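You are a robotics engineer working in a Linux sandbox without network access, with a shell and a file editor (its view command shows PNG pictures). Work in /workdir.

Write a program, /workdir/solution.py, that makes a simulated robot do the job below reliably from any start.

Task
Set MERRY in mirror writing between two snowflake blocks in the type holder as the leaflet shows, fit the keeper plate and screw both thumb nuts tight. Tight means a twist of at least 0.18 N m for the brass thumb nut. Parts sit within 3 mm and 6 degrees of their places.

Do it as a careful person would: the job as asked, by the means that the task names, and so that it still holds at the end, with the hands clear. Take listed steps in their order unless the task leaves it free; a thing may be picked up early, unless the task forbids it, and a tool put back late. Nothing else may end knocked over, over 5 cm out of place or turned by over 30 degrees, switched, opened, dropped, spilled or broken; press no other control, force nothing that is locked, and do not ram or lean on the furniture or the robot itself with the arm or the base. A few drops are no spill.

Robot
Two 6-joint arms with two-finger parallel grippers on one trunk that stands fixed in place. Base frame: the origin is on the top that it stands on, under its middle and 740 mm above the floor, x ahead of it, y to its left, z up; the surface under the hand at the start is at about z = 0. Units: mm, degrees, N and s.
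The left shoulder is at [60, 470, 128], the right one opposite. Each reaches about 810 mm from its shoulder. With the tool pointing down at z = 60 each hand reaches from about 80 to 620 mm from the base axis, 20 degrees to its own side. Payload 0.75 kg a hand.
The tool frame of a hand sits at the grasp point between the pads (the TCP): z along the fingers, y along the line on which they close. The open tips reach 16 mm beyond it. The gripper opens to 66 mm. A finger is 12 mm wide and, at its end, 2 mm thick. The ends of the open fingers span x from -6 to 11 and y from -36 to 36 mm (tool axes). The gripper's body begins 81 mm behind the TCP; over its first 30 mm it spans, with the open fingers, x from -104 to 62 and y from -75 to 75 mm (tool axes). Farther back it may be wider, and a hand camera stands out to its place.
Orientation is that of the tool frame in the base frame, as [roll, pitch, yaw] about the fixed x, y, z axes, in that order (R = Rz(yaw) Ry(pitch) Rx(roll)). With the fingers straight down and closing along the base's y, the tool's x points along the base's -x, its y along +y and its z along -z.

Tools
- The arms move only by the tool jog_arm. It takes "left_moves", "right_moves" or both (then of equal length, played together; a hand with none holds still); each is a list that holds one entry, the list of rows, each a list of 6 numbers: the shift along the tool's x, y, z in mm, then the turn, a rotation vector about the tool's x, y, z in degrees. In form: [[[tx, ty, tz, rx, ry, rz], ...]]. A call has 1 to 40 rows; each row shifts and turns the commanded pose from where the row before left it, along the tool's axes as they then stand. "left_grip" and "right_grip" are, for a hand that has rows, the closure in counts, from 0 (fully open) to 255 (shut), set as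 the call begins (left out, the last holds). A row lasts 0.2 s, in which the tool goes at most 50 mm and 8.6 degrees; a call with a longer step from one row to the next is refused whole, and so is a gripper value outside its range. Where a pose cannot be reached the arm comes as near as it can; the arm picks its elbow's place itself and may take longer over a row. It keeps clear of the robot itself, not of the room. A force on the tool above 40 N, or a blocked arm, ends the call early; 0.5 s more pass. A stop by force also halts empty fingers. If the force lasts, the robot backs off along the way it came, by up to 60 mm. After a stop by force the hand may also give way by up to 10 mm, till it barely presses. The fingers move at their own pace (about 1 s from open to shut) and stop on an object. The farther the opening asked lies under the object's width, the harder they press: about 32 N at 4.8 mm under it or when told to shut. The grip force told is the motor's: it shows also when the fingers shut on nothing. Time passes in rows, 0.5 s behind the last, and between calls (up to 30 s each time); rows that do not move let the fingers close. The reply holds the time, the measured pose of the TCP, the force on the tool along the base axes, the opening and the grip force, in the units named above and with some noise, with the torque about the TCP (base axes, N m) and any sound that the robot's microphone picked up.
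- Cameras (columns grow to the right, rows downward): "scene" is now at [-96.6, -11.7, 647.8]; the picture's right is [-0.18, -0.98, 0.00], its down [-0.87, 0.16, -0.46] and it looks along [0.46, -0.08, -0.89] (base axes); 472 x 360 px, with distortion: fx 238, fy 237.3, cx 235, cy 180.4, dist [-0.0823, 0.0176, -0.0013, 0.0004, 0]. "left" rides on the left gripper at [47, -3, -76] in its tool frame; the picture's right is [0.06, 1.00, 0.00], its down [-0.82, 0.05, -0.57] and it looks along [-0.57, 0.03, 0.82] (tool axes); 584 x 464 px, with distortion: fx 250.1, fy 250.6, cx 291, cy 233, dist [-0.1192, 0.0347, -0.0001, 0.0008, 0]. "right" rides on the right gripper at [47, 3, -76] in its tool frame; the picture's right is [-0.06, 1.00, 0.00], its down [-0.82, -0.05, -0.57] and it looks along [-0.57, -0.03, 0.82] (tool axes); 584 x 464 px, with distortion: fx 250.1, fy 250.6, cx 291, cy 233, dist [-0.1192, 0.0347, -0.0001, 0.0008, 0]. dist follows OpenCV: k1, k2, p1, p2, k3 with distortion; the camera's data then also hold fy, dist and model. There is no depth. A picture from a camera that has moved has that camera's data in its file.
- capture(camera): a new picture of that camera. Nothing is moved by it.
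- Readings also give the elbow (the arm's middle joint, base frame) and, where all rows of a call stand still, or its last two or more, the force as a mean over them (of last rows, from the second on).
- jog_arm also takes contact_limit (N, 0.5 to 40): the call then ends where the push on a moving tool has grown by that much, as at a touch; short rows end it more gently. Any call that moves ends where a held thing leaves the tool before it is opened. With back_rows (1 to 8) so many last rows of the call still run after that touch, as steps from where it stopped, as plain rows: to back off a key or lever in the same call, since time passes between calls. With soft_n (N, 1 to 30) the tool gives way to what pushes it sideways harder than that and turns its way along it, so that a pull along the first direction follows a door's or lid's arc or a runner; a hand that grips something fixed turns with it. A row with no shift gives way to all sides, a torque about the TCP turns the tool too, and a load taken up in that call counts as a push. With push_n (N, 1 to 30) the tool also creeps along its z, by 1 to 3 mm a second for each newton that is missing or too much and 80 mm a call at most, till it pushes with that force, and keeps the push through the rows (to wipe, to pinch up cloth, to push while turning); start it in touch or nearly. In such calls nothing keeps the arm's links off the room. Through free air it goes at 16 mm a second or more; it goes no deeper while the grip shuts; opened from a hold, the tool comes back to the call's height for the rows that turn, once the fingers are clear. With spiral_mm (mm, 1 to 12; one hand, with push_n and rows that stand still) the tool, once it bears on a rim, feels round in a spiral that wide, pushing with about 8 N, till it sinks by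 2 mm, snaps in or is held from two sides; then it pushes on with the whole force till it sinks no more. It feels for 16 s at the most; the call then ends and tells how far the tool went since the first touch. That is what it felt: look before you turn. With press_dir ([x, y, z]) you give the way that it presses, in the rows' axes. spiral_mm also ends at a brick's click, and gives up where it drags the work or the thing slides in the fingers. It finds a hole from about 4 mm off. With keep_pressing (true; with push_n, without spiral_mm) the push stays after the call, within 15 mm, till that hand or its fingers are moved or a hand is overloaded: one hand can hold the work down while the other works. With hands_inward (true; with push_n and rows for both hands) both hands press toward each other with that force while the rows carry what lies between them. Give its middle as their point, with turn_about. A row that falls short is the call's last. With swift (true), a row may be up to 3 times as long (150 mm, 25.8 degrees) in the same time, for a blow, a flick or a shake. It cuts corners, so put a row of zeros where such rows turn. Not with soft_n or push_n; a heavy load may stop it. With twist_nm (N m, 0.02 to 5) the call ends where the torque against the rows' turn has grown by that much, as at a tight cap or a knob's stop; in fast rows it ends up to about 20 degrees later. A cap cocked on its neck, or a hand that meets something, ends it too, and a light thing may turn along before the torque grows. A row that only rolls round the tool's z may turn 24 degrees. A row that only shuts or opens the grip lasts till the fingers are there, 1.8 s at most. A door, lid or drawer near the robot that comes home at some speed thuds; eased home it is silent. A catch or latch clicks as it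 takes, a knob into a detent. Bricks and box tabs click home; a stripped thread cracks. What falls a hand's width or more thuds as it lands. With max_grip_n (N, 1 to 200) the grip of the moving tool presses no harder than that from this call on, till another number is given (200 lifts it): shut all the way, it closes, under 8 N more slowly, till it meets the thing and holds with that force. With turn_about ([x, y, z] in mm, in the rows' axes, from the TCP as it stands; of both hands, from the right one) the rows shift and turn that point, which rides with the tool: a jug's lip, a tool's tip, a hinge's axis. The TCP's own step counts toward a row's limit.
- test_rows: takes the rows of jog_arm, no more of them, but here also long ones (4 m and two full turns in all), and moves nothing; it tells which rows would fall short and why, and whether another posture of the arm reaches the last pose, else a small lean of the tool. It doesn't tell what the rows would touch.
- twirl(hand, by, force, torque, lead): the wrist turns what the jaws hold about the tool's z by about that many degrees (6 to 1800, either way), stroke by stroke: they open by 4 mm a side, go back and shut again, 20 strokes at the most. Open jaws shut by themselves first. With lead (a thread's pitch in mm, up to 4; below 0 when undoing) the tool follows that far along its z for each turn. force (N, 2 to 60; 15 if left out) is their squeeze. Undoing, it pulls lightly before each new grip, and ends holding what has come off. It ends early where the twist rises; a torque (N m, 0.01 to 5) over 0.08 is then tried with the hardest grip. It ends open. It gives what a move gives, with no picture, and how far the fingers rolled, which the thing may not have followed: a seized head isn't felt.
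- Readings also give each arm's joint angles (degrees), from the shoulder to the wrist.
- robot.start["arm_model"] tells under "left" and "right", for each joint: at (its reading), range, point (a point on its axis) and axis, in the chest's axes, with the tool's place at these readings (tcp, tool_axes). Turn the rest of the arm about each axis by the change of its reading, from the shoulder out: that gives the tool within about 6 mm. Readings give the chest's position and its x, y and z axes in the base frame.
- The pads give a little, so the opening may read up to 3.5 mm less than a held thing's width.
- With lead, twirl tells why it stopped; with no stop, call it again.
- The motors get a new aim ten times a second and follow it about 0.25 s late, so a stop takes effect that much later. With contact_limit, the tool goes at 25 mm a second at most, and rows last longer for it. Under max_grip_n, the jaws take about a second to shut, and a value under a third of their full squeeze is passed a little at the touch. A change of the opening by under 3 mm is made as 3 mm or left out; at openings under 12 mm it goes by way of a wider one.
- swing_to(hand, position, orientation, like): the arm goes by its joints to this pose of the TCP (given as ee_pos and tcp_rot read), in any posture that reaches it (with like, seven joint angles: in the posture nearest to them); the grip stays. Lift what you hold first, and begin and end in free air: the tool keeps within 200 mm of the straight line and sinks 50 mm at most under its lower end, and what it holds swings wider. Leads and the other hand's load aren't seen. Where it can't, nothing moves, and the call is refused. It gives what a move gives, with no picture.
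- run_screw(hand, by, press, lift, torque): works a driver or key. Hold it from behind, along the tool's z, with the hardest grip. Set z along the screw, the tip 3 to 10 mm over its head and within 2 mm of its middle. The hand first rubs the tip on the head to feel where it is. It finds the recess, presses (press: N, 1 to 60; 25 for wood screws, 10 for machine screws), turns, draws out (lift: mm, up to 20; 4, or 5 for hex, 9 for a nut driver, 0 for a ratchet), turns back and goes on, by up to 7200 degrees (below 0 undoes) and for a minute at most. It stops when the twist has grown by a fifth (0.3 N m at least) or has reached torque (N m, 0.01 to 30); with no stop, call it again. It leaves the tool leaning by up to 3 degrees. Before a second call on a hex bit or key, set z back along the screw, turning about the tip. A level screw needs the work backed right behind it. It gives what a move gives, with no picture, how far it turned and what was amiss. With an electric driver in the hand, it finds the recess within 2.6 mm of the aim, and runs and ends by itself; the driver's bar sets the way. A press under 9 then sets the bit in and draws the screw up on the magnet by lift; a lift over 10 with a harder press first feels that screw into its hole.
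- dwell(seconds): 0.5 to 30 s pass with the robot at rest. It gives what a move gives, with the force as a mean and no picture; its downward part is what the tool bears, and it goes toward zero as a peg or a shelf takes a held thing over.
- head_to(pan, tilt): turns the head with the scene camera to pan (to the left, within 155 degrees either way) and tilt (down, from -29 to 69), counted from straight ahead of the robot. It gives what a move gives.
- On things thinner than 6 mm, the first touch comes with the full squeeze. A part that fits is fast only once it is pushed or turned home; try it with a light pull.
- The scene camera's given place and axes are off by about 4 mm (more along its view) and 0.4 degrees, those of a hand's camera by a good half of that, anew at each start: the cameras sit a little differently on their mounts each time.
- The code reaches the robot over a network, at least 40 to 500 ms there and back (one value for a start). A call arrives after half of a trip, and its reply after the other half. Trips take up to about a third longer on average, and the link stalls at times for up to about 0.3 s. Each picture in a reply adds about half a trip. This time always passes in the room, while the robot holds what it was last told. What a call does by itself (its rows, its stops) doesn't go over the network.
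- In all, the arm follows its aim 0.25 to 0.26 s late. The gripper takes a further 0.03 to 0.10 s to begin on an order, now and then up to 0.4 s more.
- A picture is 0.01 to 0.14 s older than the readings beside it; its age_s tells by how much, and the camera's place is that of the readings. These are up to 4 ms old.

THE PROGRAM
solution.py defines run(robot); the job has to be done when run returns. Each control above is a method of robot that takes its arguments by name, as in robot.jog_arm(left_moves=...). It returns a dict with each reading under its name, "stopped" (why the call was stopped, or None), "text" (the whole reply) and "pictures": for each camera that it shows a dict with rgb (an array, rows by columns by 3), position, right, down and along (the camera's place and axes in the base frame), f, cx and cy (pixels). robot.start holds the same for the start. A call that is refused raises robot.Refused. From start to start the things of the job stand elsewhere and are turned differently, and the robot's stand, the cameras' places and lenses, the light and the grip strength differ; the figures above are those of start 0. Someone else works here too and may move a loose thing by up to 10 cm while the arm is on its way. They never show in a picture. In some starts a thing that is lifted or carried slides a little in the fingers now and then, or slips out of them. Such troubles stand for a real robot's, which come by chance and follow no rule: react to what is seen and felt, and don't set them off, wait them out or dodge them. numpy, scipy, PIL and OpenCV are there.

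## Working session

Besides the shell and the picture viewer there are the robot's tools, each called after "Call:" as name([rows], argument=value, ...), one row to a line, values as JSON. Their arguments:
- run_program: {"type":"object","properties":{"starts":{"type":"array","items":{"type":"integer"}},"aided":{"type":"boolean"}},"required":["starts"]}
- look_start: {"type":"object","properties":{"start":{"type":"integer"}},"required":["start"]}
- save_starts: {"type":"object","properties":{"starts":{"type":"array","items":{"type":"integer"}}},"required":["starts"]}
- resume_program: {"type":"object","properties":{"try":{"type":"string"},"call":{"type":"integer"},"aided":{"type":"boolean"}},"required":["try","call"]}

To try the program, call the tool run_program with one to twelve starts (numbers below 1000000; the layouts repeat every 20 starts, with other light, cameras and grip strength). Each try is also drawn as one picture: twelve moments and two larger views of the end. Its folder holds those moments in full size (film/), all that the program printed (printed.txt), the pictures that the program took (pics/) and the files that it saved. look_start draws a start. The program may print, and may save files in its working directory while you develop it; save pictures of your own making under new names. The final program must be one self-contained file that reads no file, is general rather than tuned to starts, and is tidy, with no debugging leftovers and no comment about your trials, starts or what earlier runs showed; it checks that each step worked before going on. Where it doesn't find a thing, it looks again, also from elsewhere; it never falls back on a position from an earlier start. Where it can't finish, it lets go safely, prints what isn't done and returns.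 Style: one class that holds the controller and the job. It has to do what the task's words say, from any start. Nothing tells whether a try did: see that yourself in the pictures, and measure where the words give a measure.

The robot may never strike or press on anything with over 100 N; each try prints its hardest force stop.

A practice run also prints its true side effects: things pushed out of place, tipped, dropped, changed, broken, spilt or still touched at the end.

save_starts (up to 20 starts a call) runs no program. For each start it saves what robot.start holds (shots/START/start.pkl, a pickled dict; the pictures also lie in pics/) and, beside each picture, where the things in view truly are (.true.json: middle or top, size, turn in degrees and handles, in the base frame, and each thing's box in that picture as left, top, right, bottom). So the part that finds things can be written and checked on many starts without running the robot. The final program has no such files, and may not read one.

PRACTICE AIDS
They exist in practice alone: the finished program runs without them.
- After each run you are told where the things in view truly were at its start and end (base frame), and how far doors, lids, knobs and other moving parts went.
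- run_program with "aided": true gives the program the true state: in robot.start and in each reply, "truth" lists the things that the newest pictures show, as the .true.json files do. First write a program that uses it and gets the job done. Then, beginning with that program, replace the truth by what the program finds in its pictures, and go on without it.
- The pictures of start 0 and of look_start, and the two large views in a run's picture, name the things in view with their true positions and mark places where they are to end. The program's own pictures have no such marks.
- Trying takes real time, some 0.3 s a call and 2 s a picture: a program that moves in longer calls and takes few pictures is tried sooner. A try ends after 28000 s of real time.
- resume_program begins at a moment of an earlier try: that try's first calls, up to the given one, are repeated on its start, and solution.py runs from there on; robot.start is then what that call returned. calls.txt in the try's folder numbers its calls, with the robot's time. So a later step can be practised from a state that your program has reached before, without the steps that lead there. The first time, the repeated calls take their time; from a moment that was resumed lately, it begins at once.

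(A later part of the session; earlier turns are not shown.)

```bash
cd /workdir && cat src/a_head* src/c_init* src/d_arm*
```

```text
"""Set MERRY in mirror writing in the type holder, fit the keeper plate, tighten both thumb nuts.

Poses are 4 x 4 matrices in mm and degrees. Unless a name says otherwise they are given in the
board frame: its origin lies on the table under the middle of the holder, x points away from the
robot and y runs along the holder. A part's own frame has its origin in the middle of its underside.
The hand cameras fix themselves on the grid that is printed on the board's mat.
"""
from types import SimpleNamespace

import cv2
import numpy as np
from scipy import ndimage
from scipy.optimize import least_squares
from scipy.spatial.transform import Rotation

# The board and the holder.
MAT_HALF, MAT_Z = np.array([145.0, 310.0]), 8.0
GRID_PITCH, GRID_ORIGIN = 20.0, np.array([4.78, -0.13])
HOLDER_HALF, RIM_Z, FLOOR_Z = np.array([32.0, 135.0]), 19.4, 14.0
STUD_Y, STUD_TOP = 112.0, 44.0

# What is fixed to the board, as middles and half sizes: the holder, its stops and the plate's rests.
FIXTURES = [((0, 0), HOLDER_HALF), ((0, 130), (42, 15)), ((0, -130), (42, 15)),
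            ((105, 55), (20, 6)), ((105, -135), (20, 6))]

# The parts.
BODY_HALF, FOOT_HALF = np.array([11.0, 10.8]), np.array([15.0, 10.8])
FOOT_TOP, FACE_TOP, GLYPH_TOP = 6.0, 21.3, 23.0
PLATE_HALF, WINDOW_HALF = np.array([24.0, 128.0]), np.array([12.0, 78.5])
PLATE_THICK, HOLE_RADIUS, REST_Z = 5.0, 3.75, 20.0
NUT_RADIUS, NUT_BORE, NUT_HEIGHT, COLLAR_RADIUS, COLLAR_HEIGHT = 13.7, 3.2, 15.0, 8.0, 5.0
NUT_HEAD = (0, 0, (COLLAR_HEIGHT + NUT_HEIGHT) / 2)

# The mirrored letters as strokes through points (right, up) on a block's face.
STROKES = {
    "M": [[(-6.9, -7), (-6.9, 7), (0, -2.8), (6.9, 7), (6.9, -7)]],
    "E": [[(-4.6, 7.3), (4.6, 7.3), (4.6, -7.3), (-4.6, -7.3)], [(4.6, 0), (-3, 0)]],
    "R": [[(4.8, -7.2), (4.8, 7.2), (-2.2, 7.2), (-4.8, 5.2), (-4.8, 2.1), (-2.5, 0), (4.8, 0)],
          [(0, 0), (-5.2, -7.2)]],
    "Y": [[(-5.7, 7.1), (0, -0.4), (5.7, 7.1)], [(0, -0.4), (0, -7.1)]],
    "N": [[(-5.4, 7), (-5.4, -7), (5.4, 7), (5.4, -7)]],
    "L": [[(4.4, 7.3), (4.4, -7.3), (-4.7, -7.3)]],
}
SNOWFLAKE, PLATE, NUT = "snowflake", "keeper plate", "thumb nut"
LINE = [SNOWFLAKE, "M", "E", "R", "R", "Y", SNOWFLAKE]

# A finger in the tool frame: its tip's height and ends, and how it grows per mm behind the tip.
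TIP_Z, TIP_X, WIDENS, THICKENS = 16.0, (-1.9, 8.6), 0.17, 0.53
FULL_GAP = 66.0


def frame(position=(0, 0, 0), turn=(0, 0, 0)):
    """The pose with this position and this rotation vector."""
    pose = np.eye(4)
    pose[:3, :3] = cv2.Rodrigues(np.radians(np.asarray(turn, float)))[0]
    pose[:3, 3] = position
    return pose


def upright(x, y, z, yaw=0.0):
    return frame((x, y, z), (0, 0, yaw))


def downward(position, yaw, tilt=0.0):
    """A tool pose with the fingers down, tilted so that the camera swings over the tips."""
    return frame(position, (0, 0, yaw)) @ frame(turn=(0, 180 + tilt, 0))


def nudged(pose, shift=(0, 0, 0), turn=(0, 0, 0)):
    """The pose shifted, and turned about its own origin, along the axes it is given in."""
    moved = frame(pose[:3, 3] + shift, turn)
    moved[:3, :3] = moved[:3, :3] @ pose[:3, :3]
    return moved


def offset(pose, goal):
    """The shift and turn that nudge a pose onto a goal, as six numbers."""
    turn = Rotation.from_matrix(goal[:3, :3] @ pose[:3, :3].T).as_rotvec(degrees=True)
    return np.r_[goal[:3, 3] - pose[:3, 3], turn]


def placed(pose, points):
    return np.asarray(points, float) @ pose[:3, :3].T + pose[:3, 3]


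def apart(one, other):
    """The level distance between two poses."""
    return np.linalg.norm(one[:2, 3] - other[:2, 3])


def yaw_of(pose):
    return np.degrees(np.arctan2(pose[1, 0] - pose[0, 1], pose[0, 0] + pose[1, 1]))


def lean_of(pose):
    return np.degrees(np.arccos(np.clip(pose[2, 2], -1, 1)))


def wrapped(value, period=360.0):
    return (value + period / 2) % period - period / 2


def outside(points, half):
    """How far points lie outside a centred rectangle; below zero inside."""
    return np.maximum(np.abs(points[..., 0]) - half[0], np.abs(points[..., 1]) - half[1])


def outline(polygons, z):
    """Points every few millimetres along closed polygons at height z, with their tangents."""
    points, tangents = [], []
    for corners in polygons:
        for start, end in zip(corners, np.roll(corners, -1, axis=0)):
            length = np.linalg.norm(end - start)
            shares = np.linspace(0, 1, int(length / 3.5) + 3)[1:-1, None]
            points.append(start + shares * (end - start))
            tangents.append(np.tile((end - start) / length, (len(shares), 1)))
    points, tangents = np.vstack(points), np.vstack(tangents)
    return np.c_[points, np.full(len(points), z)], np.c_[tangents, np.zeros(len(points))]


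def rectangle(half):
    return np.array([(1, 1), (-1, 1), (-1, -1), (1, -1)]) * half


def polygon(radius, sides):
    angles = np.arange(sides) * 2 * np.pi / sides
    return radius * np.c_[np.cos(angles), np.sin(angles)]


def nut_bottom(pose):
    """The height of a nut's lowest point, however it leans."""
    rims = (COLLAR_RADIUS, 0), (NUT_RADIUS - 0.7, COLLAR_HEIGHT), (NUT_RADIUS - 0.7, NUT_HEIGHT)
    return pose[2, 3] + min(z * pose[2, 2] - radius * np.hypot(*pose[:2, 2]) for radius, z in rims)


def nut_resting(x, y, z, heading, lean):
    """The pose of a nut that rests at height z, its head over (x, y), leaning toward a heading."""
    pose = upright(x, y, 0, heading) @ frame(turn=(0, lean, 0)) @ frame(np.negative(NUT_HEAD))
    return nudged(pose, (0, 0, z - nut_bottom(pose)))


def plane(low, high, step):
    """A grid of (x, y) points, x along the rows."""
    axes = [np.arange(a, b + c / 2, c) for a, b, c in zip(low, high, np.broadcast_to(step, 2))]
    return np.stack(np.meshgrid(*axes, indexing="ij"), axis=-1)


def settle(pose, misfit, spread, scale, anchor=None, rounds=6):
    """Robust least squares on a pose, held to its anchor by the spread of each of its six freedoms."""
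    anchor = pose if anchor is None else anchor
    spread = np.asarray(spread, float)
    free = np.flatnonzero(spread)
    for _ in range(rounds):
        now = misfit(pose)
        slopes = np.array([(misfit(pose @ frame(step[:3], step[3:])) - now) / 0.05
                           for step in 0.05 * np.eye(6)[free]])
        weights = 1 / (scale ** 2 + now ** 2)
        pull = offset(np.eye(4), np.linalg.inv(pose) @ anchor)[free]
        hold = 1 / spread[free] ** 2
        step = np.zeros(6)
        step[free] = np.linalg.solve((slopes * weights) @ slopes.T + np.diag(hold),
                                     hold * pull - slopes @ (weights * now))
        pose = pose @ frame(step[:3], step[3:])
        if np.abs(step).max() < 0.01:
            break
    return pose


# Friction: how far a joint's command leads it while it slides, and the share of that lost to sagging.
SLACK = np.array([0.1, 0.2, 0.45, 0.12, 0.24, 0.15])
SLACK_PER_MM, SAG, STICK = np.array([0, 0.0019, 0, 0, 0, 0]), np.array([0, 0.75, 0, 0, 0, 0]), 0.92

# How far the board's first place, the joints' readings and the arm's bending may be off.
BOARD_DOUBT, JOINT_DOUBT, FLEX = (6, 6, 2, 0.6), 2.0, np.array([1, 1, 1, 0.3, 0.3, 0.3])

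# What the hand keeps clear of: the leaflet that leans behind the board, and the robot's trunk.
TRAVEL_Z, LEAFLET_X, LEAFLET_LEAN, TRUNK_RADIUS = 80.0, 168.0, 0.36, 70.0
HAND = np.array([(x, y, z) for x in np.linspace(-104, 62, 5) for y in np.linspace(-75, 75, 5) for z in (-111, -81)]
                + [(*point, -200) for point in polygon(55, 8)])

# Where the blocks go along the holder, and how a block leans while its foot enters.
SLOTS = (-66.3, -44.5, -22.8, -1.1, 20.6, 42.3, 65.2)
ENTRY_LEAN = 6.0

# How wide a part is between the fingers and how far they open for it; any other kind is a block.
WIDTHS, OPENINGS, BLOCK_WIDTH, BLOCK_OPENING = {PLATE: 48.0, NUT: 27.0}, {PLATE: 66.0, NUT: 42.0}, 22.0, 36.0

# How far the hand can tilt either way with its fingertips on the mat.
TILTS = 35.0, -43.0

# Screwing: the tool's height, the last joint's angle where a stroke begins, the stroke, the last twist in N m.
SCREW_Z, STROKE_START, STROKE, TIGHT = 46.0, -160.0, 270.0, 0.32


class TypeSetter:
    """The controller of both arms and their cameras, and the job that they do."""

    def __init__(self, robot):
        self.robot = robot
        self.loose, self.count = [], 0
        self.board = np.eye(4)
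        self.left, self.right = self.new_arm("left", slice(4, 10)), self.new_arm("right", slice(10, 16))
        self.arms = self.left, self.right
        self.errors, self.doubt = np.zeros(16), np.diag(np.r_[BOARD_DOUBT, np.full(12, JOINT_DOUBT)] ** 2)
        self.fields = {kind: self.glyph_field(kind) for kind in [*STROKES, SNOWFLAKE]}
        bore, hole = polygon(NUT_BORE, 16)[::-1], polygon(HOLE_RADIUS, 16)[::-1]
        self.edges = {NUT: outline([polygon(NUT_RADIUS, 48), bore], NUT_HEIGHT),
                      PLATE: outline([rectangle(PLATE_HALF), rectangle(WINDOW_HALF)[::-1],
                                      hole + (0, STUD_Y), hole - (0, STUD_Y)], PLATE_THICK)}
    # ------------------------------------------------------------------ the arms

    def new_arm(self, name, share):
        start = self.robot.start
        model = start["arm_model"][name]
        used = [i for i, (low, high) in enumerate(model["range"]) if high > low]
        chest, home = frame(start["chest position"]), frame(model["tcp"])
        chest[:3, :3] = np.transpose(start["chest axes"])
        home[:3, :3] = Rotation.from_matrix(np.transpose(model["tool_axes"])).as_matrix()
        axes = np.array(model["axis"])[used] @ chest[:3, :3].T
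        arm = SimpleNamespace(name=name, share=share, used=used, home=chest @ home, rest=np.array(model["at"])[used],
                              axes=axes / np.linalg.norm(axes, axis=1, keepdims=True),
                              points=placed(chest, np.array(model["point"])[used]),
                              limits=np.array(model["range"])[used].T, bias=np.zeros(6), fixed=False,
                              side=np.sign(model["point"][0][1]), parked=False, shut=False, load=None,
                              spin=np.sign(axes[5] @ (chest @ home)[:3, 2]))
        self.read(arm, start)
        self.relax(arm)
        told = self.forward(arm, arm.joints)[0]
        arm.mount = arm.told_mount = np.linalg.inv(told) @ self.view_of(start["pictures"][name]).pose
        return arm

    @staticmethod
    def forward(arm, joints):
        """The tool's pose in the base frame, and how it moves per degree of each joint."""
        link, axes, points = np.eye(4), [], []
        for axis, point, turn in zip(arm.axes, arm.points, joints - arm.rest):
            axes.append(link[:3, :3] @ axis)
            points.append(placed(link, point))
            link = link @ frame(point, axis * turn) @ frame(-point)
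        pose = link @ arm.home
        return pose, np.hstack([np.radians(np.cross(axes, pose[:3, 3] - points)), axes]).T

    def inverse(self, arm, pose, joints):
        """The joint angles, near the given ones, for a tool pose in the base frame, or None."""
        for _ in range(40):
            now, slopes = self.forward(arm, joints)
            step = np.linalg.lstsq(slopes, offset(now, pose), rcond=None)[0]
            joints = joints + step * min(1, 15 / (np.abs(step).max() + 1e-9))
            if np.abs(step).max() < 1e-3:
                return joints if np.abs(offset(now, pose)).max() < 0.1 else None
        return None

    def read(self, arm, reply):
        pose = frame(reply[arm.name + "_ee_pos"])
        pose[:3, :3] = Rotation.from_euler("xyz", reply[arm.name + "_tcp_rot"], degrees=True).as_matrix()
        told = np.array(reply[arm.name + "_joint angles"])[arm.used]
        joints = self.inverse(arm, pose, told)
        arm.joints = told if joints is None else joints
        arm.gap = reply[arm.name + "_finger_gap"]

    def tool(self, arm):
        """Where the tool truly is: the joints as read, corrected by the camera's last fix."""
        return np.linalg.inv(self.board) @ self.forward(arm, arm.joints + arm.bias)[0]

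    def joints_for(self, arm, pose):
        """The joint readings at which the tool has this pose, or None where that is out of reach."""
        goal = self.board @ pose
        shoulder = goal[:2, 3] - arm.points[0, :2]
        home = arm.home[:2, 3] - arm.points[0, :2]
        swing = np.degrees(np.arctan2(*shoulder[::-1]) - np.arctan2(*home[::-1])) * arm.axes[0, 2]
        seed = np.array([arm.rest[0] + swing, 25, 75, 0, 80, 0])
        seed[5] = wrapped(yaw_of(goal @ np.linalg.inv(self.forward(arm, seed)[0])) * arm.axes[5, 2])
        joints = self.inverse(arm, goal, seed)
        if joints is None:
            return None
        joints = wrapped(joints - arm.bias)
        return joints if ((joints > arm.limits[0]) & (joints < arm.limits[1])).all() else None

    def reaches(self, arm, pose):
        """Whether the arm has this pose well away from its joints' ends and from a stretched elbow or wrist."""
        joints = self.joints_for(arm, pose)
        return (joints is not None and joints[2] > 15 and joints[4] > 12
                and np.abs(joints - arm.limits).min() > 4)

    def slack(self, arm, joints):
        """Half the play that friction leaves in each joint; the shoulder's grows with the reach."""
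        reach = np.linalg.norm(self.forward(arm, joints)[0][:2, 3] - arm.points[0, :2])
        return SLACK + SLACK_PER_MM * reach

    def command_for(self, arm, joints, lead):
        return self.forward(arm, joints + lead - SAG * self.slack(arm, joints))[0]

    def jog(self, arm, commands, **options):
        """Send the command through these poses of the base frame, as rows of the tool's motion."""
        rows = []
        for goal in commands:
            start, change = arm.command, offset(arm.command, goal)
            count = int(max(np.linalg.norm(change[:3]) / 45, np.linalg.norm(change[3:]) / 8)) + 1
            for share in np.arange(1, count + 1) / count:
                after = nudged(start, share * change[:3], share * change[3:])
                rows.append(offset(np.eye(4), np.linalg.inv(arm.command) @ after).round(6).tolist())
                arm.command = after
        rows.append([0.0] * 6)
        for first in range(0, len(rows), 40):
            reply = self.robot.jog_arm(**{arm.name + "_moves": [rows[first:first + 40]]}, **options)
            self.read(arm, reply)
            if reply["stopped"]:
                self.relax(arm)
                raise RuntimeError(reply["stopped"])

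    def relax(self, arm):
        """Take the command to be where the arm is, as after a motion that the robot ended itself."""
        arm.lead = np.zeros(6)
        arm.command = self.command_for(arm, arm.joints, arm.lead)

    def move(self, arm, pose, pace=25.0):
        """Go straight to a pose, easing in and out; pace is the mean mm per row.

        The command leads each joint by its slack, so that all joints start and turn back together.
        """
        goal = self.joints_for(arm, pose)
        if goal is None:
            raise RuntimeError(f"the {arm.name} arm cannot reach {np.round(pose[:3, 3])}")
        start, end = (self.forward(arm, joints)[0][:3, 3] for joints in (arm.joints, goal))
        count = int(max(np.linalg.norm(end - start) / pace, np.abs(goal - arm.joints).max() / 5)) + 1
        arm.command = self.command_for(arm, arm.joints, arm.lead)
        last, commands = arm.joints, []
        for share in (1 - np.cos(np.arange(1, count + 1) * np.pi / count)) / 2:
            joints = arm.joints + share * (goal - arm.joints)
            between = self.forward(arm, joints)[0]
            between[:3, 3] = start + share * (end - start)
            straight = self.inverse(arm, between, joints)
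            joints = joints if straight is None else straight
            slack = self.slack(arm, joints)
            moving = np.abs(joints - last) > 0.15 * slack
            arm.lead = np.where(moving, np.sign(joints - last) * slack, arm.lead)
            last = np.where(moving, joints, last)
            commands.append(self.command_for(arm, last, arm.lead))
        self.jog(arm, commands)

    def nudge(self, arm, shift, turn=(0, 0, 0)):
        """Shift the tool by some millimetres, allowing for the joints that will stick.

        The robot follows a turn of its command only in steps, so exact moves are made without one.
        """
        shift, turn = (self.board[:3, :3] @ way for way in (shift, turn))
        before, slack = arm.joints, self.slack(arm, arm.joints)
        slopes = self.forward(arm, before)[1]

        def leads(step):
            return arm.lead + np.linalg.solve(slopes, np.r_[step, turn])

        def misfit(step):
            moved = leads(step) - arm.lead - STICK * (np.clip(leads(step), -slack, slack) - arm.lead)
            return np.r_[(slopes[:3] @ moved - shift) * (1, 1, 0.4), 0.07 * (step - shift)]

        step = least_squares(misfit, shift).x
        lead = leads(step)
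        self.jog(arm, [nudged(arm.command, step, turn)])
        moved = arm.joints - before
        slid = (np.abs(moved) > 0.1 + 0.2 * slack) & (moved * lead > 0)
        arm.lead = np.where(slid, np.sign(moved) * slack, np.clip(lead - moved, -slack, slack))

    def steer(self, arm, pose, tolerance=None):
        """Nudge the tool onto a near pose; with a tolerance for each freedom, until it is met."""
        for _ in range(1 if tolerance is None else 6):
            error = offset(self.tool(arm), pose)
            if tolerance is None:
                self.nudge(arm, error[:3])
            elif (np.abs(error) < tolerance).all():
                break
            else:
                self.nudge(arm, error[:3], error[3:] * (np.abs(error) > tolerance)[3:])

    def travel(self, arm, pose):
        """Go to a pose over the top of all that stands on the board, with the other arm out of the way."""
        for other in self.arms:
            if other is not arm and arm.parked and not other.parked:
                self.park(other)
        arm.parked = False
        for point in (self.tool(arm), pose):
            if point[2, 3] < TRAVEL_Z - 5:
                self.move(arm, nudged(point, (0, 0, TRAVEL_Z - point[2, 3])))
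        self.move(arm, pose)

    def park(self, arm):
        self.travel(arm, np.linalg.inv(self.board) @ downward((300, arm.side * 450, 200), 0))
        arm.parked = True

    def roll(self, arm, angle, step=15.0, **options):
        """Turn the last joint alone; gives whether it was stopped, and the twist that it then exerts."""
        count = int(abs(angle) / step) + 1
        rows = [[0.0] * 5 + [angle / count]] * count + [[0.0] * 6] * 4
        reply = self.robot.jog_arm(**{arm.name + "_moves": [rows]}, **options)
        self.read(arm, reply)
        arm.command = arm.command @ frame(turn=(0, 0, angle))
        if reply["stopped"]:
            self.relax(arm)
        return bool(reply["stopped"]), reply[arm.name + "_wrist_torque"][2]

    def set_gap(self, arm, gap):
        arm.shut = gap == 0
        self.jog(arm, [], **{arm.name + "_grip": round(255 * (1 - gap / FULL_GAP))})

    def learn(self, arm, tool):
        """Share out what a fix shows between the board's place and the offsets of the arm's joints."""
        read, slopes = self.forward(arm, arm.joints + self.errors[arm.share])
        seen = self.board @ tool
        effect = np.zeros((6, len(self.errors)))
        effect[:, arm.share], effect[:3, :3] = slopes, -np.eye(3)
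        effect[:, 3] = -np.r_[np.radians(np.cross((0, 0, 1), seen[:3, 3] - self.board[:3, 3])), 0, 0, 1]
        gain = self.doubt @ effect.T @ np.linalg.inv(effect @ self.doubt @ effect.T + np.diag(FLEX ** 2))
        step = gain @ offset(read, seen)
        self.errors += step
        self.doubt -= gain @ effect @ self.doubt
        self.board = nudged(self.board, step[:3], (0, 0, step[3]))
        joints = self.inverse(arm, self.board @ tool, arm.joints)
        arm.bias, arm.fixed = self.errors[arm.share].copy() if joints is None else joints - arm.joints, True

    def look(self, arm):
        """Take a picture with the hand's camera and correct the arm's pose by it.

        Where the mat's grid is too faint, more pictures are averaged.
        """
        shots = []
        for count in (1, 3):
            shots += [self.robot.capture(camera=arm.name)["pictures"][arm.name] for _ in range(count)]
            view = self.view_of({**shots[-1], "rgb": np.mean([shot["rgb"] for shot in shots], axis=0)})
            guess = view.pose = self.tool(arm) @ arm.mount
            self.hide_fingers(view, arm)
            view.fixed = self.fix_on_grid(view, wide=not arm.fixed)
            if view.fixed:
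                self.learn(arm, view.pose @ np.linalg.inv(arm.mount))
                break
            view.pose = guess
        view.tool = self.tool(arm)
        return view
```

```bash
cd /workdir && cat src/b_vision.py
```

```text
    # ------------------------------------------------------------------ pictures

    def view_of(self, picture):
        """A picture with its lens, and its camera's pose in the base frame as the robot gives it."""
        pose = frame(picture["position"])
        axes = np.c_[picture["right"], picture["down"], picture["along"]]
        pose[:3, :3] = Rotation.from_matrix(axes).as_matrix()
        rgb = picture["rgb"].astype(np.float32)
        lens = np.array([[picture["f"], 0, picture["cx"]],
                         [0, picture["fy"], picture["cy"]], [0, 0, 1]])
        view = SimpleNamespace(rgb=rgb, lens=lens, bend=np.array(picture["dist"], float), pose=pose,
                               hidden=np.zeros(rgb.shape[:2], np.uint8))
        soft = cv2.GaussianBlur(rgb, (0, 0), 0.7)
        view.red = cv2.GaussianBlur((rgb[..., 0] / 255) ** 2.2, (0, 0), 0.8)
        view.warmth = (soft[..., 0] - soft[..., 2]) / (soft[..., 0] + soft[..., 2] + 20)
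        view.colours = np.dstack([soft / 255, view.warmth])
        logs = np.log(cv2.GaussianBlur(rgb, (0, 0), 1.2) + 4)
        view.tint, view.light = logs @ np.float32([1, -1.6, 0.6]), logs.mean(axis=2)
        return view

    @staticmethod
    def pixels(view, points):
        """Where points show in the picture; those beside or behind the camera land far outside."""
        local = (points - view.pose[:3, 3]) @ view.pose[:3, :3]
        depth = np.maximum(local[..., 2], 1e-3)
        x, y = np.clip(local[..., 0] / depth, -9, 9), np.clip(local[..., 1] / depth, -9, 9)
        k1, k2, p1, p2, k3 = view.bend
        r = x * x + y * y
        gain = 1 + r * (k1 + r * (k2 + r * k3))
        bent = np.stack([x * gain + 2 * p1 * x * y + p2 * (r + 2 * x * x),
                         y * gain + 2 * p2 * x * y + p1 * (r + 2 * y * y)], axis=-1)
        return bent * np.diag(view.lens)[:2] + view.lens[:2, 2]

    @staticmethod
    def rays(view, pixels):
        """The directions, in the camera's frame, in which these pixels look."""
        flat = cv2.undistortPointsIter(np.asarray(pixels, float).reshape(-1, 1, 2), view.lens,
                                       view.bend, None, None, (3, 20, 1e-6)).reshape(-1, 2)
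        return np.c_[flat, np.ones(len(flat))]

    @staticmethod
    def landing(camera, rays, z):
        """The (x, y) at which a camera's rays meet the level z."""
        ways = rays @ camera[:3, :3].T
        return camera[:2, 3] + ways[:, :2] * ((z - camera[2, 3]) / np.minimum(ways[:, 2:], -1e-3))

    @staticmethod
    def shows(view, pixels):
        """Which pixels lie in the picture and not behind a finger."""
        rows, columns = view.hidden.shape
        u, v = np.moveaxis(np.clip(pixels, 0, (columns - 1, rows - 1)).astype(int), -1, 0)
        return (u > 2) & (u < columns - 3) & (v > 2) & (v < rows - 3) & (view.hidden[v, u] == 0)

    def from_above(self, view, channel, grid, z):
        """A channel of the picture on a level grid of points, and where it can be trusted."""
        pixels = self.pixels(view, np.dstack([grid, np.full(grid.shape[:2], z)])).astype(np.float32)
        steep = np.linalg.norm(grid - view.pose[:2, 3], axis=-1) < 1.5 * (view.pose[2, 3] - z)
        return cv2.remap(channel, pixels, None, cv2.INTER_LINEAR), self.shows(view, pixels) & steep

    def hide_fingers(self, view, arm):
        tool = view.pose @ np.linalg.inv(arm.mount)
        for side in (-1, 1):
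            rings = [[(x + way * (WIDENS * back + 0.5), side * (arm.gap / 2 + y), TIP_Z + 0.5 - back)
                      for x, way in zip(TIP_X, (-1, 1)) for y in (0, 2 + THICKENS * back)]
                     for back in range(0, 71, 10)]
            pixels = self.pixels(view, placed(tool, rings)).round().astype(np.int32)
            for lower, upper in zip(pixels, pixels[1:]):
                cv2.fillConvexPoly(view.hidden, cv2.convexHull(np.vstack([lower, upper])), 1)

    def fit_edges(self, view, pose, edges, spread, reaches, shiny=False):
        """Pull a pose onto edges that are brighter to the left of their tangents, seen from the camera.

        On a shiny thing any change of colour will do. Gives the pose and the share of the edge
        points in view that lie on such an edge.
        """
        anchor = pose
        for reach in reaches:
            seen = self.shows(view, self.pixels(view, placed(pose, edges[0])))
            if seen.sum() < 12:
                return pose, 0.0
            points, tangents = edges[0][seen], edges[1][seen]
            starts = self.pixels(view, placed(pose, points))
            along = self.pixels(view, placed(pose, points + 0.1 * tangents)) - starts
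            normals = along[:, ::-1] * (1, -1) / np.linalg.norm(along, axis=1, keepdims=True)
            steps = np.arange(-reach - 1, reach + 1.1, 0.5)
            samples = (starts[:, None] + steps[:, None] * normals[:, None]).astype(np.float32)
            profile = cv2.remap(view.colours if shiny else view.red, samples, None, cv2.INTER_CUBIC,
                                borderMode=cv2.BORDER_REPLICATE)
            if shiny:
                rise, least = np.linalg.norm(profile[:, 2:] - profile[:, :-2], axis=-1), 0.03
            elif reach > 4:
                profile = np.log(np.abs(profile) + 0.003)
                rise, least = profile[:, 2:] - profile[:, :-2], 0.08
            else:
                rise, least = profile[:, 2:] - profile[:, :-2], 0.08 * (profile.mean(axis=1) + 0.01)
            best = 1 + (rise * (1 - 0.4 * (steps[1:-1] / reach) ** 2))[:, 1:-1].argmax(axis=1)
            before, peak, after = (rise[np.arange(len(best)), best + i] for i in (-1, 0, 1))
            between = (before - after) / np.minimum(2 * (before - 2 * peak + after), -1e-6)
            found = starts + normals * (steps[best + 1] + 0.5 * np.clip(between, -1, 1))[:, None]
            sharp = peak > least
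            if sharp.sum() < 12:
                return pose, 0.0

            def misfit(trial):
                return ((self.pixels(view, placed(trial, points)) - found) * normals).sum(axis=1)[sharp]

            pose = settle(pose, misfit, spread, reach / 8, anchor)
        return pose, np.sum(1 / (1 + misfit(pose) ** 2)) / len(points)

    def fit_mount(self, arm, view):
        """How the camera really sits on its hand, by the open fingers' outlines, and how well they show."""
        points, tangents = [], []
        for side in (-1, 1):
            y = side * FULL_GAP / 2
            corners = np.array([(TIP_X[0] - 30 * WIDENS, y, TIP_Z - 30), (TIP_X[0], y, TIP_Z),
                                (TIP_X[1], y, TIP_Z),
                                (TIP_X[1] + 30 * WIDENS, y + side * 30 * THICKENS, TIP_Z - 30)])
            for start, end, count in zip(corners, corners[1:], (14, 7, 14)):
                points.append(np.linspace(start, end, count + 2)[1:-1])
                tangents.append(np.tile(side * (end - start) / np.linalg.norm(end - start), (count, 1)))
        view.pose = arm.told_mount
        tool, share = self.fit_edges(view, np.eye(4), (np.vstack(points), np.vstack(tangents)),
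                                     (5, 5, 5, 0, 0, 0), (14, 6, 3, 2))
        return np.linalg.inv(tool) @ arm.told_mount, share

    # ------------------------------------------------------------------ the board

    @staticmethod
    def mat_mask(view, expected, share):
        """The pixels with the mat's green; at least that share of the expected ones is mat."""
        lit = view.light > np.percentile(view.light[expected], 60) - 1.1
        tints = view.tint[expected & lit]
        level = np.median(tints[tints < np.percentile(tints, 50 * share) + 0.07])
        mask = lit & (view.tint < level + 0.06) & (view.hidden == 0)
        warmth = cv2.GaussianBlur(view.warmth, (0, 0), 1.5)
        mask = (mask & (np.abs(warmth - np.median(warmth[mask & expected])) < 0.12)).astype(np.uint8)
        mask = cv2.morphologyEx(mask, cv2.MORPH_CLOSE, np.ones((3, 3), np.uint8))
        return cv2.morphologyEx(mask, cv2.MORPH_OPEN, np.ones((5, 5), np.uint8))

    def find_board(self, view):
        """The board's pose in the base frame from the scene camera, or None."""
        grid = plane((0, -700), (800, 700), 2.0)
        mask = self.mat_mask(view, np.ones(view.tint.shape, bool), 0.06)
        mask = cv2.morphologyEx(self.from_above(view, mask, grid, MAT_Z)[0], cv2.MORPH_CLOSE,
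                                np.ones((9, 9), np.uint8))
        count, labels, stats, _ = cv2.connectedComponentsWithStats(mask)
        if count < 2:
            return None
        points = grid[labels == 1 + stats[1:, cv2.CC_STAT_AREA].argmax()]
        best = None
        for yaw in np.arange(-45, 45, 0.25):
            turned = points[::5] @ upright(0, 0, 0, yaw)[:2, :2]
            low, high = np.percentile(turned, (0.5, 99.5), axis=0)
            if best is None or np.prod(high - low) < np.prod(best[0]):
                best = high - low, upright(0, 0, 0, yaw) @ upright(*(low + high) / 2, 0)
        return best[1] if np.abs(best[0] - 2 * MAT_HALF).max() < 40 else None

    def grid_lines(self, view, ridges, reach, margin):
        """Measure each cell side of the mat's grid: a ray to it, the axis across it, its precision in mm."""
        lines = []
        steps = np.arange(-reach, reach + 0.1, 0.25)
        for axis, (across, along) in enumerate((np.eye(3)[:2], np.eye(3)[1::-1])):
            cells = GRID_ORIGIN + plane((-180, -340), (180, 340), GRID_PITCH).reshape(-1, 2)
            middles = np.c_[cells, np.full(len(cells), MAT_Z)] + along * GRID_PITCH / 2
            pixels = self.pixels(view, middles)
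            wide, long = (self.pixels(view, middles + way) - pixels for way in (across, along))
            length = np.linalg.norm(long, axis=1) + 1e-9
            width = np.abs(wide[:, 0] * long[:, 1] - wide[:, 1] * long[:, 0]) / length
            seen = self.shows(view, pixels) & (width > 0.45) & (outside(middles, MAT_HALF) < margin)
            if seen.sum() < 10:
                return None
            middles, width, length = middles[seen], width[seen], length[seen]
            runs = np.arange(-8.5, 8.6, 0.5)
            samples = self.pixels(view, middles[:, None, None] + steps[:, None, None] * across
                                  + runs[:, None] * along).astype(np.float32)
            values = cv2.remap(ridges, samples.reshape(len(middles), -1, 2), None, cv2.INTER_LINEAR)
            values, usable = np.moveaxis(values.reshape(*samples.shape[:3], 2), -1, 0)
            profile = values.sum(axis=2) / np.sqrt(np.maximum(usable.sum(axis=2), 1))
            index, best = np.arange(len(middles)), 1 + profile[:, 1:-1].argmax(axis=1)
            before, peak, after = (profile[index, best + i] for i in (-1, 0, 1))
            between = np.clip((before - after) / np.minimum(2 * (before - 2 * peak + after), -1e-6), -1, 1)
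            cover = usable[index, best]
            points = (middles + (steps[best] + 0.25 * between)[:, None] * across
                      + (cover @ runs / np.maximum(cover.sum(axis=1), 1))[:, None] * along)
            signal = peak * np.sqrt(length / 6)
            good = (signal > 2.5) & (cover.mean(axis=1) > 0.35) & (peak >= np.maximum(before, after))
            lines.append(np.c_[(points - view.pose[:3, 3]) @ view.pose[:3, :3], np.full(len(good), axis),
                               np.maximum(signal, 1), width][good])
        lines = np.vstack(lines)
        if len(lines) < 25:
            return None
        signal = np.minimum(lines[:, 4], 1.3 * np.median(lines[:, 4]))
        return lines[:, :3], lines[:, 3].astype(int), np.hypot(0.12, 1.0 / signal) / lines[:, 5]

    def fix_on_grid(self, view, wide):
        """Correct the view's pose by the mat's grid; wide, where it may be far off. True if it holds."""
        samples = plane((4, 4), np.array(view.tint.shape[::-1]) - 4, 6).reshape(-1, 2).astype(int)
        samples = samples[self.shows(view, samples)]
        sample_rays, (u, v) = self.rays(view, samples), samples.T

        def on_mat(camera):
            low, high = (self.landing(camera, sample_rays, z) for z in (MAT_Z, RIM_Z))
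            return ((outside(low, MAT_HALF) < 0) & (outside(low, HOLDER_HALF) > 0)
                    & (outside(high, HOLDER_HALF) > 0))

        def across(camera):
            return (self.landing(camera, rays, MAT_Z) - GRID_ORIGIN)[np.arange(len(axis)), axis]

        def misfit(camera):
            return wrapped(across(camera), GRID_PITCH) / precision

        def in_phase(camera):
            waves = np.exp(2j * np.pi * across(camera) / GRID_PITCH) / precision ** 2
            sums = np.array([waves[axis == i].sum() for i in (0, 1)])
            return np.abs(sums).sum(), nudged(camera, (*-np.angle(sums) * GRID_PITCH / 2 / np.pi, 0))

        def refined(camera, scales):
            for scale in scales:
                camera = settle(camera, misfit, (5, 5, 5, 2, 2, 2), scale)
            return np.abs(misfit(camera)) < 2.5, camera

        guess, expected = view.pose, np.zeros(view.tint.shape, bool)
        expected[v, u] = on_mat(view.pose)
        if expected.sum() < 200:
            return False
        view.mat = self.mat_mask(view, expected, 0.4)
        even = ndimage.gaussian_gradient_magnitude(view.light, 2.0) < 0.025
        inner = cv2.erode(view.mat * even, np.ones((7, 7), np.uint8))
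        if inner.sum() < 3000:
            return False
        ridges = -ndimage.gaussian_laplace(np.sqrt(view.rgb.mean(axis=2) + 30), 1.2)
        ridges = np.dstack([np.clip(ridges / (1.48 * np.median(np.abs(ridges[inner > 0]))), -12, 12) * inner, inner])
        turns, lifts = (np.arange(-6, 6.1, 2), (-12, -4, 4, 12)) if wide else ((0,), (0,))
        for reach in (GRID_PITCH / 2, 2.5):
            lines = self.grid_lines(view, ridges.astype(np.float32), reach, 30 if wide else -12)
            if lines is None:
                return False
            rays, axis, precision = lines
            if reach > 2.5:
                guesses = sorted((in_phase(nudged(view.pose, (0, 0, lift), (a, b, c))) for lift in lifts
                                  for a in turns for b in turns for c in turns), key=lambda fit: -fit[0])
                close, view.pose = max((refined(camera, (12, 4)) for _, camera in guesses[:6]),
                                       key=lambda fit: fit[0].sum())
            else:
                close, view.pose = refined(view.pose, (5, 2))
        view.quality = min(close[axis == i].sum() for i in (0, 1)), close.mean(), np.median(np.abs(misfit(view.pose)))
        if min(close[axis == i].sum() for i in (0, 1)) < 10 or close.mean() < 0.65:
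            return False
        bright = view.light[v, u] > np.median(view.light[view.mat > 0]) - 0.5
        votes = np.where(view.mat[v, u] > 0, 1, -1 * bright)
        cells = [nudged(view.pose, (*cell, 0)) for cell in plane((-40, -40), (40, 40), GRID_PITCH).reshape(-1, 2)]
        scores = [votes[on_mat(camera)].sum() - (1 if wide else 15) * np.linalg.norm(camera[:2, 3] - guess[:2, 3])
                  for camera in cells]
        view.votes = np.argsort(scores)[::-1][:2], np.sort(scores)[::-1][:2]
        view.pose = cells[np.argmax(scores)]
        return True

    # ------------------------------------------------------------------ the parts

    @staticmethod
    def glyph_field(kind):
        """Distances to a glyph's outline, below zero inside, every 0.1 mm over 40 x 40 mm."""
        if kind == SNOWFLAKE:
            arm = [([(0, 0), (0, 7.2)], 1.15), ([(-1.7, 6.1), (0, 4.5), (1.7, 6.1)], 0.8)]
            strokes = [(np.array(points) @ upright(0, 0, 0, yaw)[:2, :2], radius)
                       for points, radius in arm for yaw in range(0, 360, 60)]
        else:
            strokes = [(np.array(points, float), 1.55) for points in STROKES[kind]]
        face = plane((-20, -20), (20, 20), 0.1)[..., ::-1] * (-1, 1)
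        field = np.full(face.shape[:2], np.inf)
        for points, radius in strokes:
            for start, way in zip(points, np.diff(points, axis=0)):
                share = np.clip((face - start) @ way / (way @ way), 0, 1)[..., None]
                field = np.minimum(field, np.linalg.norm(face - start - share * way, axis=-1) - radius)
        return field.astype(np.float32)

    def to_glyph(self, kind, points):
        cells = ((points[..., ::-1] + 20) * 10).astype(np.float32)
        return cv2.remap(self.fields[kind], cells, None, cv2.INTER_LINEAR, borderMode=cv2.BORDER_REPLICATE)

    def fit_part(self, view, kind, pose, spread, face_only=False):
        """Fit a drawing of a part to the picture; gives its pose and how well it explains it.

        Of a block among other things, only the face is compared.
        """
        def distances(trial, rays):
            camera = np.linalg.inv(trial) @ view.pose
            foot, top = self.landing(camera, rays, 0.0), self.landing(camera, rays, 1.0)

            def at(*levels):
                return foot + np.array(levels)[:, None, None] * (top - foot)

            glyph = self.to_glyph(kind, at(FACE_TOP, (FACE_TOP + GLYPH_TOP) / 2, GLYPH_TOP)).min(axis=0)
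            if face_only:
                return glyph, outside(at(FACE_TOP)[0], BODY_HALF)
            return glyph, np.minimum(outside(at(*np.linspace(FOOT_TOP, FACE_TOP, 7)), BODY_HALF).min(axis=0),
                                     outside(at(0, FOOT_TOP / 2, FOOT_TOP), FOOT_HALF).min(axis=0))

        if kind == NUT and lean_of(pose) > 20:
            return self.fit_brass(view, pose, (2, 2, 2, 0, 0, 0))
        if kind in self.edges:
            return self.fit_edges(view, pose, self.edges[kind], spread, (8, 4, 2), shiny=kind == NUT)
        anchor, score = pose, 0.0
        size = np.linalg.norm(placed(pose, (0, 0, FACE_TOP)) - view.pose[:3, 3]) / view.lens[0, 0]
        box = [(*corner, z) for corner in rectangle(FOOT_HALF + 4) for z in (0, GLYPH_TOP)]
        for blur in (2.2 * size + 0.3, 1.7 * size):
            corners = np.clip(self.pixels(view, placed(pose, box)), 0, view.tint.shape[::-1])
            pixels = plane(corners.min(axis=0), corners.max(axis=0), 1).reshape(-1, 2).astype(int)
            pixels = pixels[self.shows(view, pixels)]
            if not 100 < len(pixels) < 40000:
                return pose, 0.0
            rays = self.rays(view, pixels)
            near = distances(pose, rays)[1] < (-0.5 if face_only else 2.5)
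            if near.sum() * size ** 2 < 150:
                return pose, 0.0
            rays, seen = rays[near], view.warmth[pixels[near, 1], pixels[near, 0]]

            def drawing(trial):
                glyph, wood = (0.5 - 0.5 * np.tanh(d / blur) for d in distances(trial, rays))
                layers = [glyph, 1 - glyph] if face_only else [glyph, wood * (1 - glyph), (1 - wood) * (1 - glyph)]
                return np.column_stack(layers)

            for _ in range(2):
                shades = np.linalg.lstsq(drawing(pose), seen, rcond=None)[0]
                contrast = shades[1] - shades[0]
                if contrast < 0.1:
                    return pose, 0.0
                pose = settle(pose, lambda trial: drawing(trial) @ shades - seen, spread, 0.2 * contrast, anchor, 3)
            score = 1 - np.mean((drawing(pose) @ shades - seen) ** 2) / seen.var()
        return pose, score

    def find_blocks(self, view, middle, reach, z=MAT_Z):
        """The upright blocks that stand at height z, on the mat or in the holder, within reach of a point."""
        grid = plane(np.subtract(middle, reach + 11), np.add(middle, reach + 11), 1.0)
        warmth, trusted = self.from_above(view, view.warmth, grid, z + GLYPH_TOP - 1)
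        disc = np.linalg.norm(plane((-10, -10), (10, 10), 1.0), axis=-1) <= 10.5
        spots = np.argwhere(disc) - 10
        mean, square = (cv2.filter2D(a, -1, disc / disc.sum()) for a in (warmth, warmth ** 2))
        cells = np.argwhere(ndimage.binary_erosion(trusted, disc) & (square - mean ** 2 > 0.07 ** 2))
        if not len(cells):
            return []
        labels = [(kind, yaw) for kind in self.fields for yaw in range(-180, 180, 6)]
        drawings = np.array([np.tanh(self.to_glyph(kind, (spots @ upright(0, 0, 0, yaw)[:2, :2])[None])[0])
                             for kind, yaw in labels])
        patches = warmth[cells[:, :1] + spots[:, 0], cells[:, 1:] + spots[:, 1]]
        for rows in (drawings, patches):
            rows -= rows.mean(axis=1, keepdims=True)
            rows /= np.linalg.norm(rows, axis=1, keepdims=True)
        matches = patches @ drawings.T
        best, blocks = matches.max(axis=1), []
        while best.max() > 0.62:
            top = best.argmax()
            close = np.flatnonzero(np.abs(cells - cells[top]).max(axis=1) <= 3)
            scores = matches[close].max(axis=0)
            fits, tried = [], []
            for index in np.argsort(-scores):
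                kind, yaw = labels[index]
                if scores[index] < best[top] - 0.15 or len(tried) == 4:
                    break
                period = 180 if kind in (SNOWFLAKE, "N") else 360
                if any(kind == other and abs(wrapped(yaw - turn, period)) < 25 for other, turn in tried):
                    continue
                tried.append((kind, yaw))
                x, y = grid[tuple(cells[close[matches[close, index].argmax()]])]
                pose, score = self.fit_part(view, kind, upright(x, y, z, yaw), (2, 2, 0, 0, 0, 6), z > MAT_Z)
                fits.append(SimpleNamespace(kind=kind, pose=pose, score=score))
            block = max(fits, key=lambda fit: fit.score)
            if block.score > 0.72:
                blocks.append(block)
            best[np.linalg.norm(cells - cells[top], axis=1) < (17 if block.score > 0.72 else 8)] = 0
        return blocks

    def fit_brass(self, view, pose, spread):
        """Fit the outline of a nut in any attitude to the brass in the picture; gives its pose and how well it fits."""
        def drawing(trial):
            camera = np.linalg.inv(trial) @ view.pose
            ways = rays @ camera[:3, :3].T
            lengths = ways @ (NUT_HEAD - camera[:3, 3]) + np.linspace(-14, 14, 19)[:, None]
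            x, y, z = np.moveaxis(camera[:3, 3] + lengths[..., None] * ways, -1, 0)
            radius = np.hypot(x, y)
            head = np.maximum(radius - NUT_RADIUS, COLLAR_HEIGHT - z)
            collar = np.maximum(radius - COLLAR_RADIUS, -z)
            return 0.5 - 0.5 * np.tanh(np.maximum(np.minimum(head, collar), z - NUT_HEIGHT).min(axis=0) / blur)

        head = placed(pose, NUT_HEAD)
        corners = self.pixels(view, head + polygon(24, 8) @ view.pose[:3, :2].T)
        pixels = plane(corners.min(axis=0), corners.max(axis=0), np.ptp(corners, axis=0) / 40).reshape(-1, 2)
        pixels = pixels[self.shows(view, pixels)]
        if len(pixels) < 400:
            return pose, 0.0
        rays, anchor = self.rays(view, pixels), pose
        rays /= np.linalg.norm(rays, axis=1, keepdims=True)
        warmth = ndimage.map_coordinates(view.warmth, pixels.T[::-1], order=1)
        seen = np.clip((warmth - np.percentile(warmth, 25) - 0.1) / 0.2, 0, 1)
        for blur in (2.0, 0.8):
            pose = settle(pose, lambda trial: drawing(trial) - seen, spread, 1.0, anchor, 4)
        return pose, 1 - np.mean((drawing(pose) - seen) ** 2) / (seen.var() + 1e-6)

    def find_nuts(self, view, middle, reach):
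        """The nuts on the mat within reach of a point, be they upright, on their side or on their head."""
        grid = plane(np.subtract(middle, reach + 16), np.add(middle, reach + 16), 1.0)
        warmth, trusted = self.from_above(view, view.warmth, grid, MAT_Z + 14)
        match, nuts = ndimage.gaussian_filter(((warmth > 0.4) & trusted).astype(float), 7), []
        while match.max() > 0.25:
            spot = grid[np.unravel_index(match.argmax(), match.shape)]
            match[np.linalg.norm(grid - spot, axis=-1) < 20] = 0
            fits = [self.fit_brass(view, nut_resting(*spot, MAT_Z, 0, lean), (4, 4, 0, 0, 0, 0)) for lean in (0, 180)]
            fits += [self.fit_brass(view, nut_resting(*spot, MAT_Z, heading, 90), (0, 4, 4, 20, 0, 0))
                     for heading in range(0, 360, 45)]
            self.last_fits = getattr(self, "last_fits", []) + [fits]
            pose, score = max(fits, key=lambda fit: fit[1])
            if abs(pose[2, 2]) > 0.5:
                pose, score = self.fit_edges(view, fits[0][0], self.edges[NUT], (2, 2, 0, 0, 0, 0), (3, 2), True)
            if score > 0.6:
                nuts.append(SimpleNamespace(kind=NUT, pose=pose, score=score))
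        return nuts

    def find_plates(self, view, middle, reach):
        """The plate, if it lies on its rests or on the mat within reach of a point."""
        grid = plane(np.subtract(middle, reach + 135), np.add(middle, reach + 135), 3.0)
        stencil = plane((-135, -135), (135, 135), 3.0)
        fits = []
        for z in (REST_Z, MAT_Z):
            red, trusted = self.from_above(view, view.red, grid, z + PLATE_THICK)
            cool = self.from_above(view, view.warmth, grid, z + PLATE_THICK)[0] < 0.13
            bright = red > 1.9 * np.median(view.red[view.mat > 0])
            votes = (np.where(bright & cool, 1, -1) * trusted).astype(np.float32)
            best = (0, None)
            for yaw in range(-90, 90, 2):
                local = stencil @ upright(0, 0, 0, yaw)[:2, :2]
                rim = outside(local, PLATE_HALF)
                drawing = np.where((rim < 0) & (outside(local, WINDOW_HALF) > 0), 1, -1) * (rim < 6)
                match = cv2.filter2D(votes, -1, drawing / np.abs(drawing).sum(), borderType=cv2.BORDER_CONSTANT)
                if match.max() > best[0]:
                    best = match.max(), upright(*grid[np.unravel_index(match.argmax(), match.shape)], z, yaw)
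            if best[0] > 0.4:
                fits.append(self.fit_part(view, PLATE, best[1], (4, 4, 4, 1, 1, 2)))
        pose, score = max(fits, key=lambda fit: fit[1], default=(None, 0))
        return [SimpleNamespace(kind=PLATE, pose=pose, score=score)] if score > 0.7 else []
```

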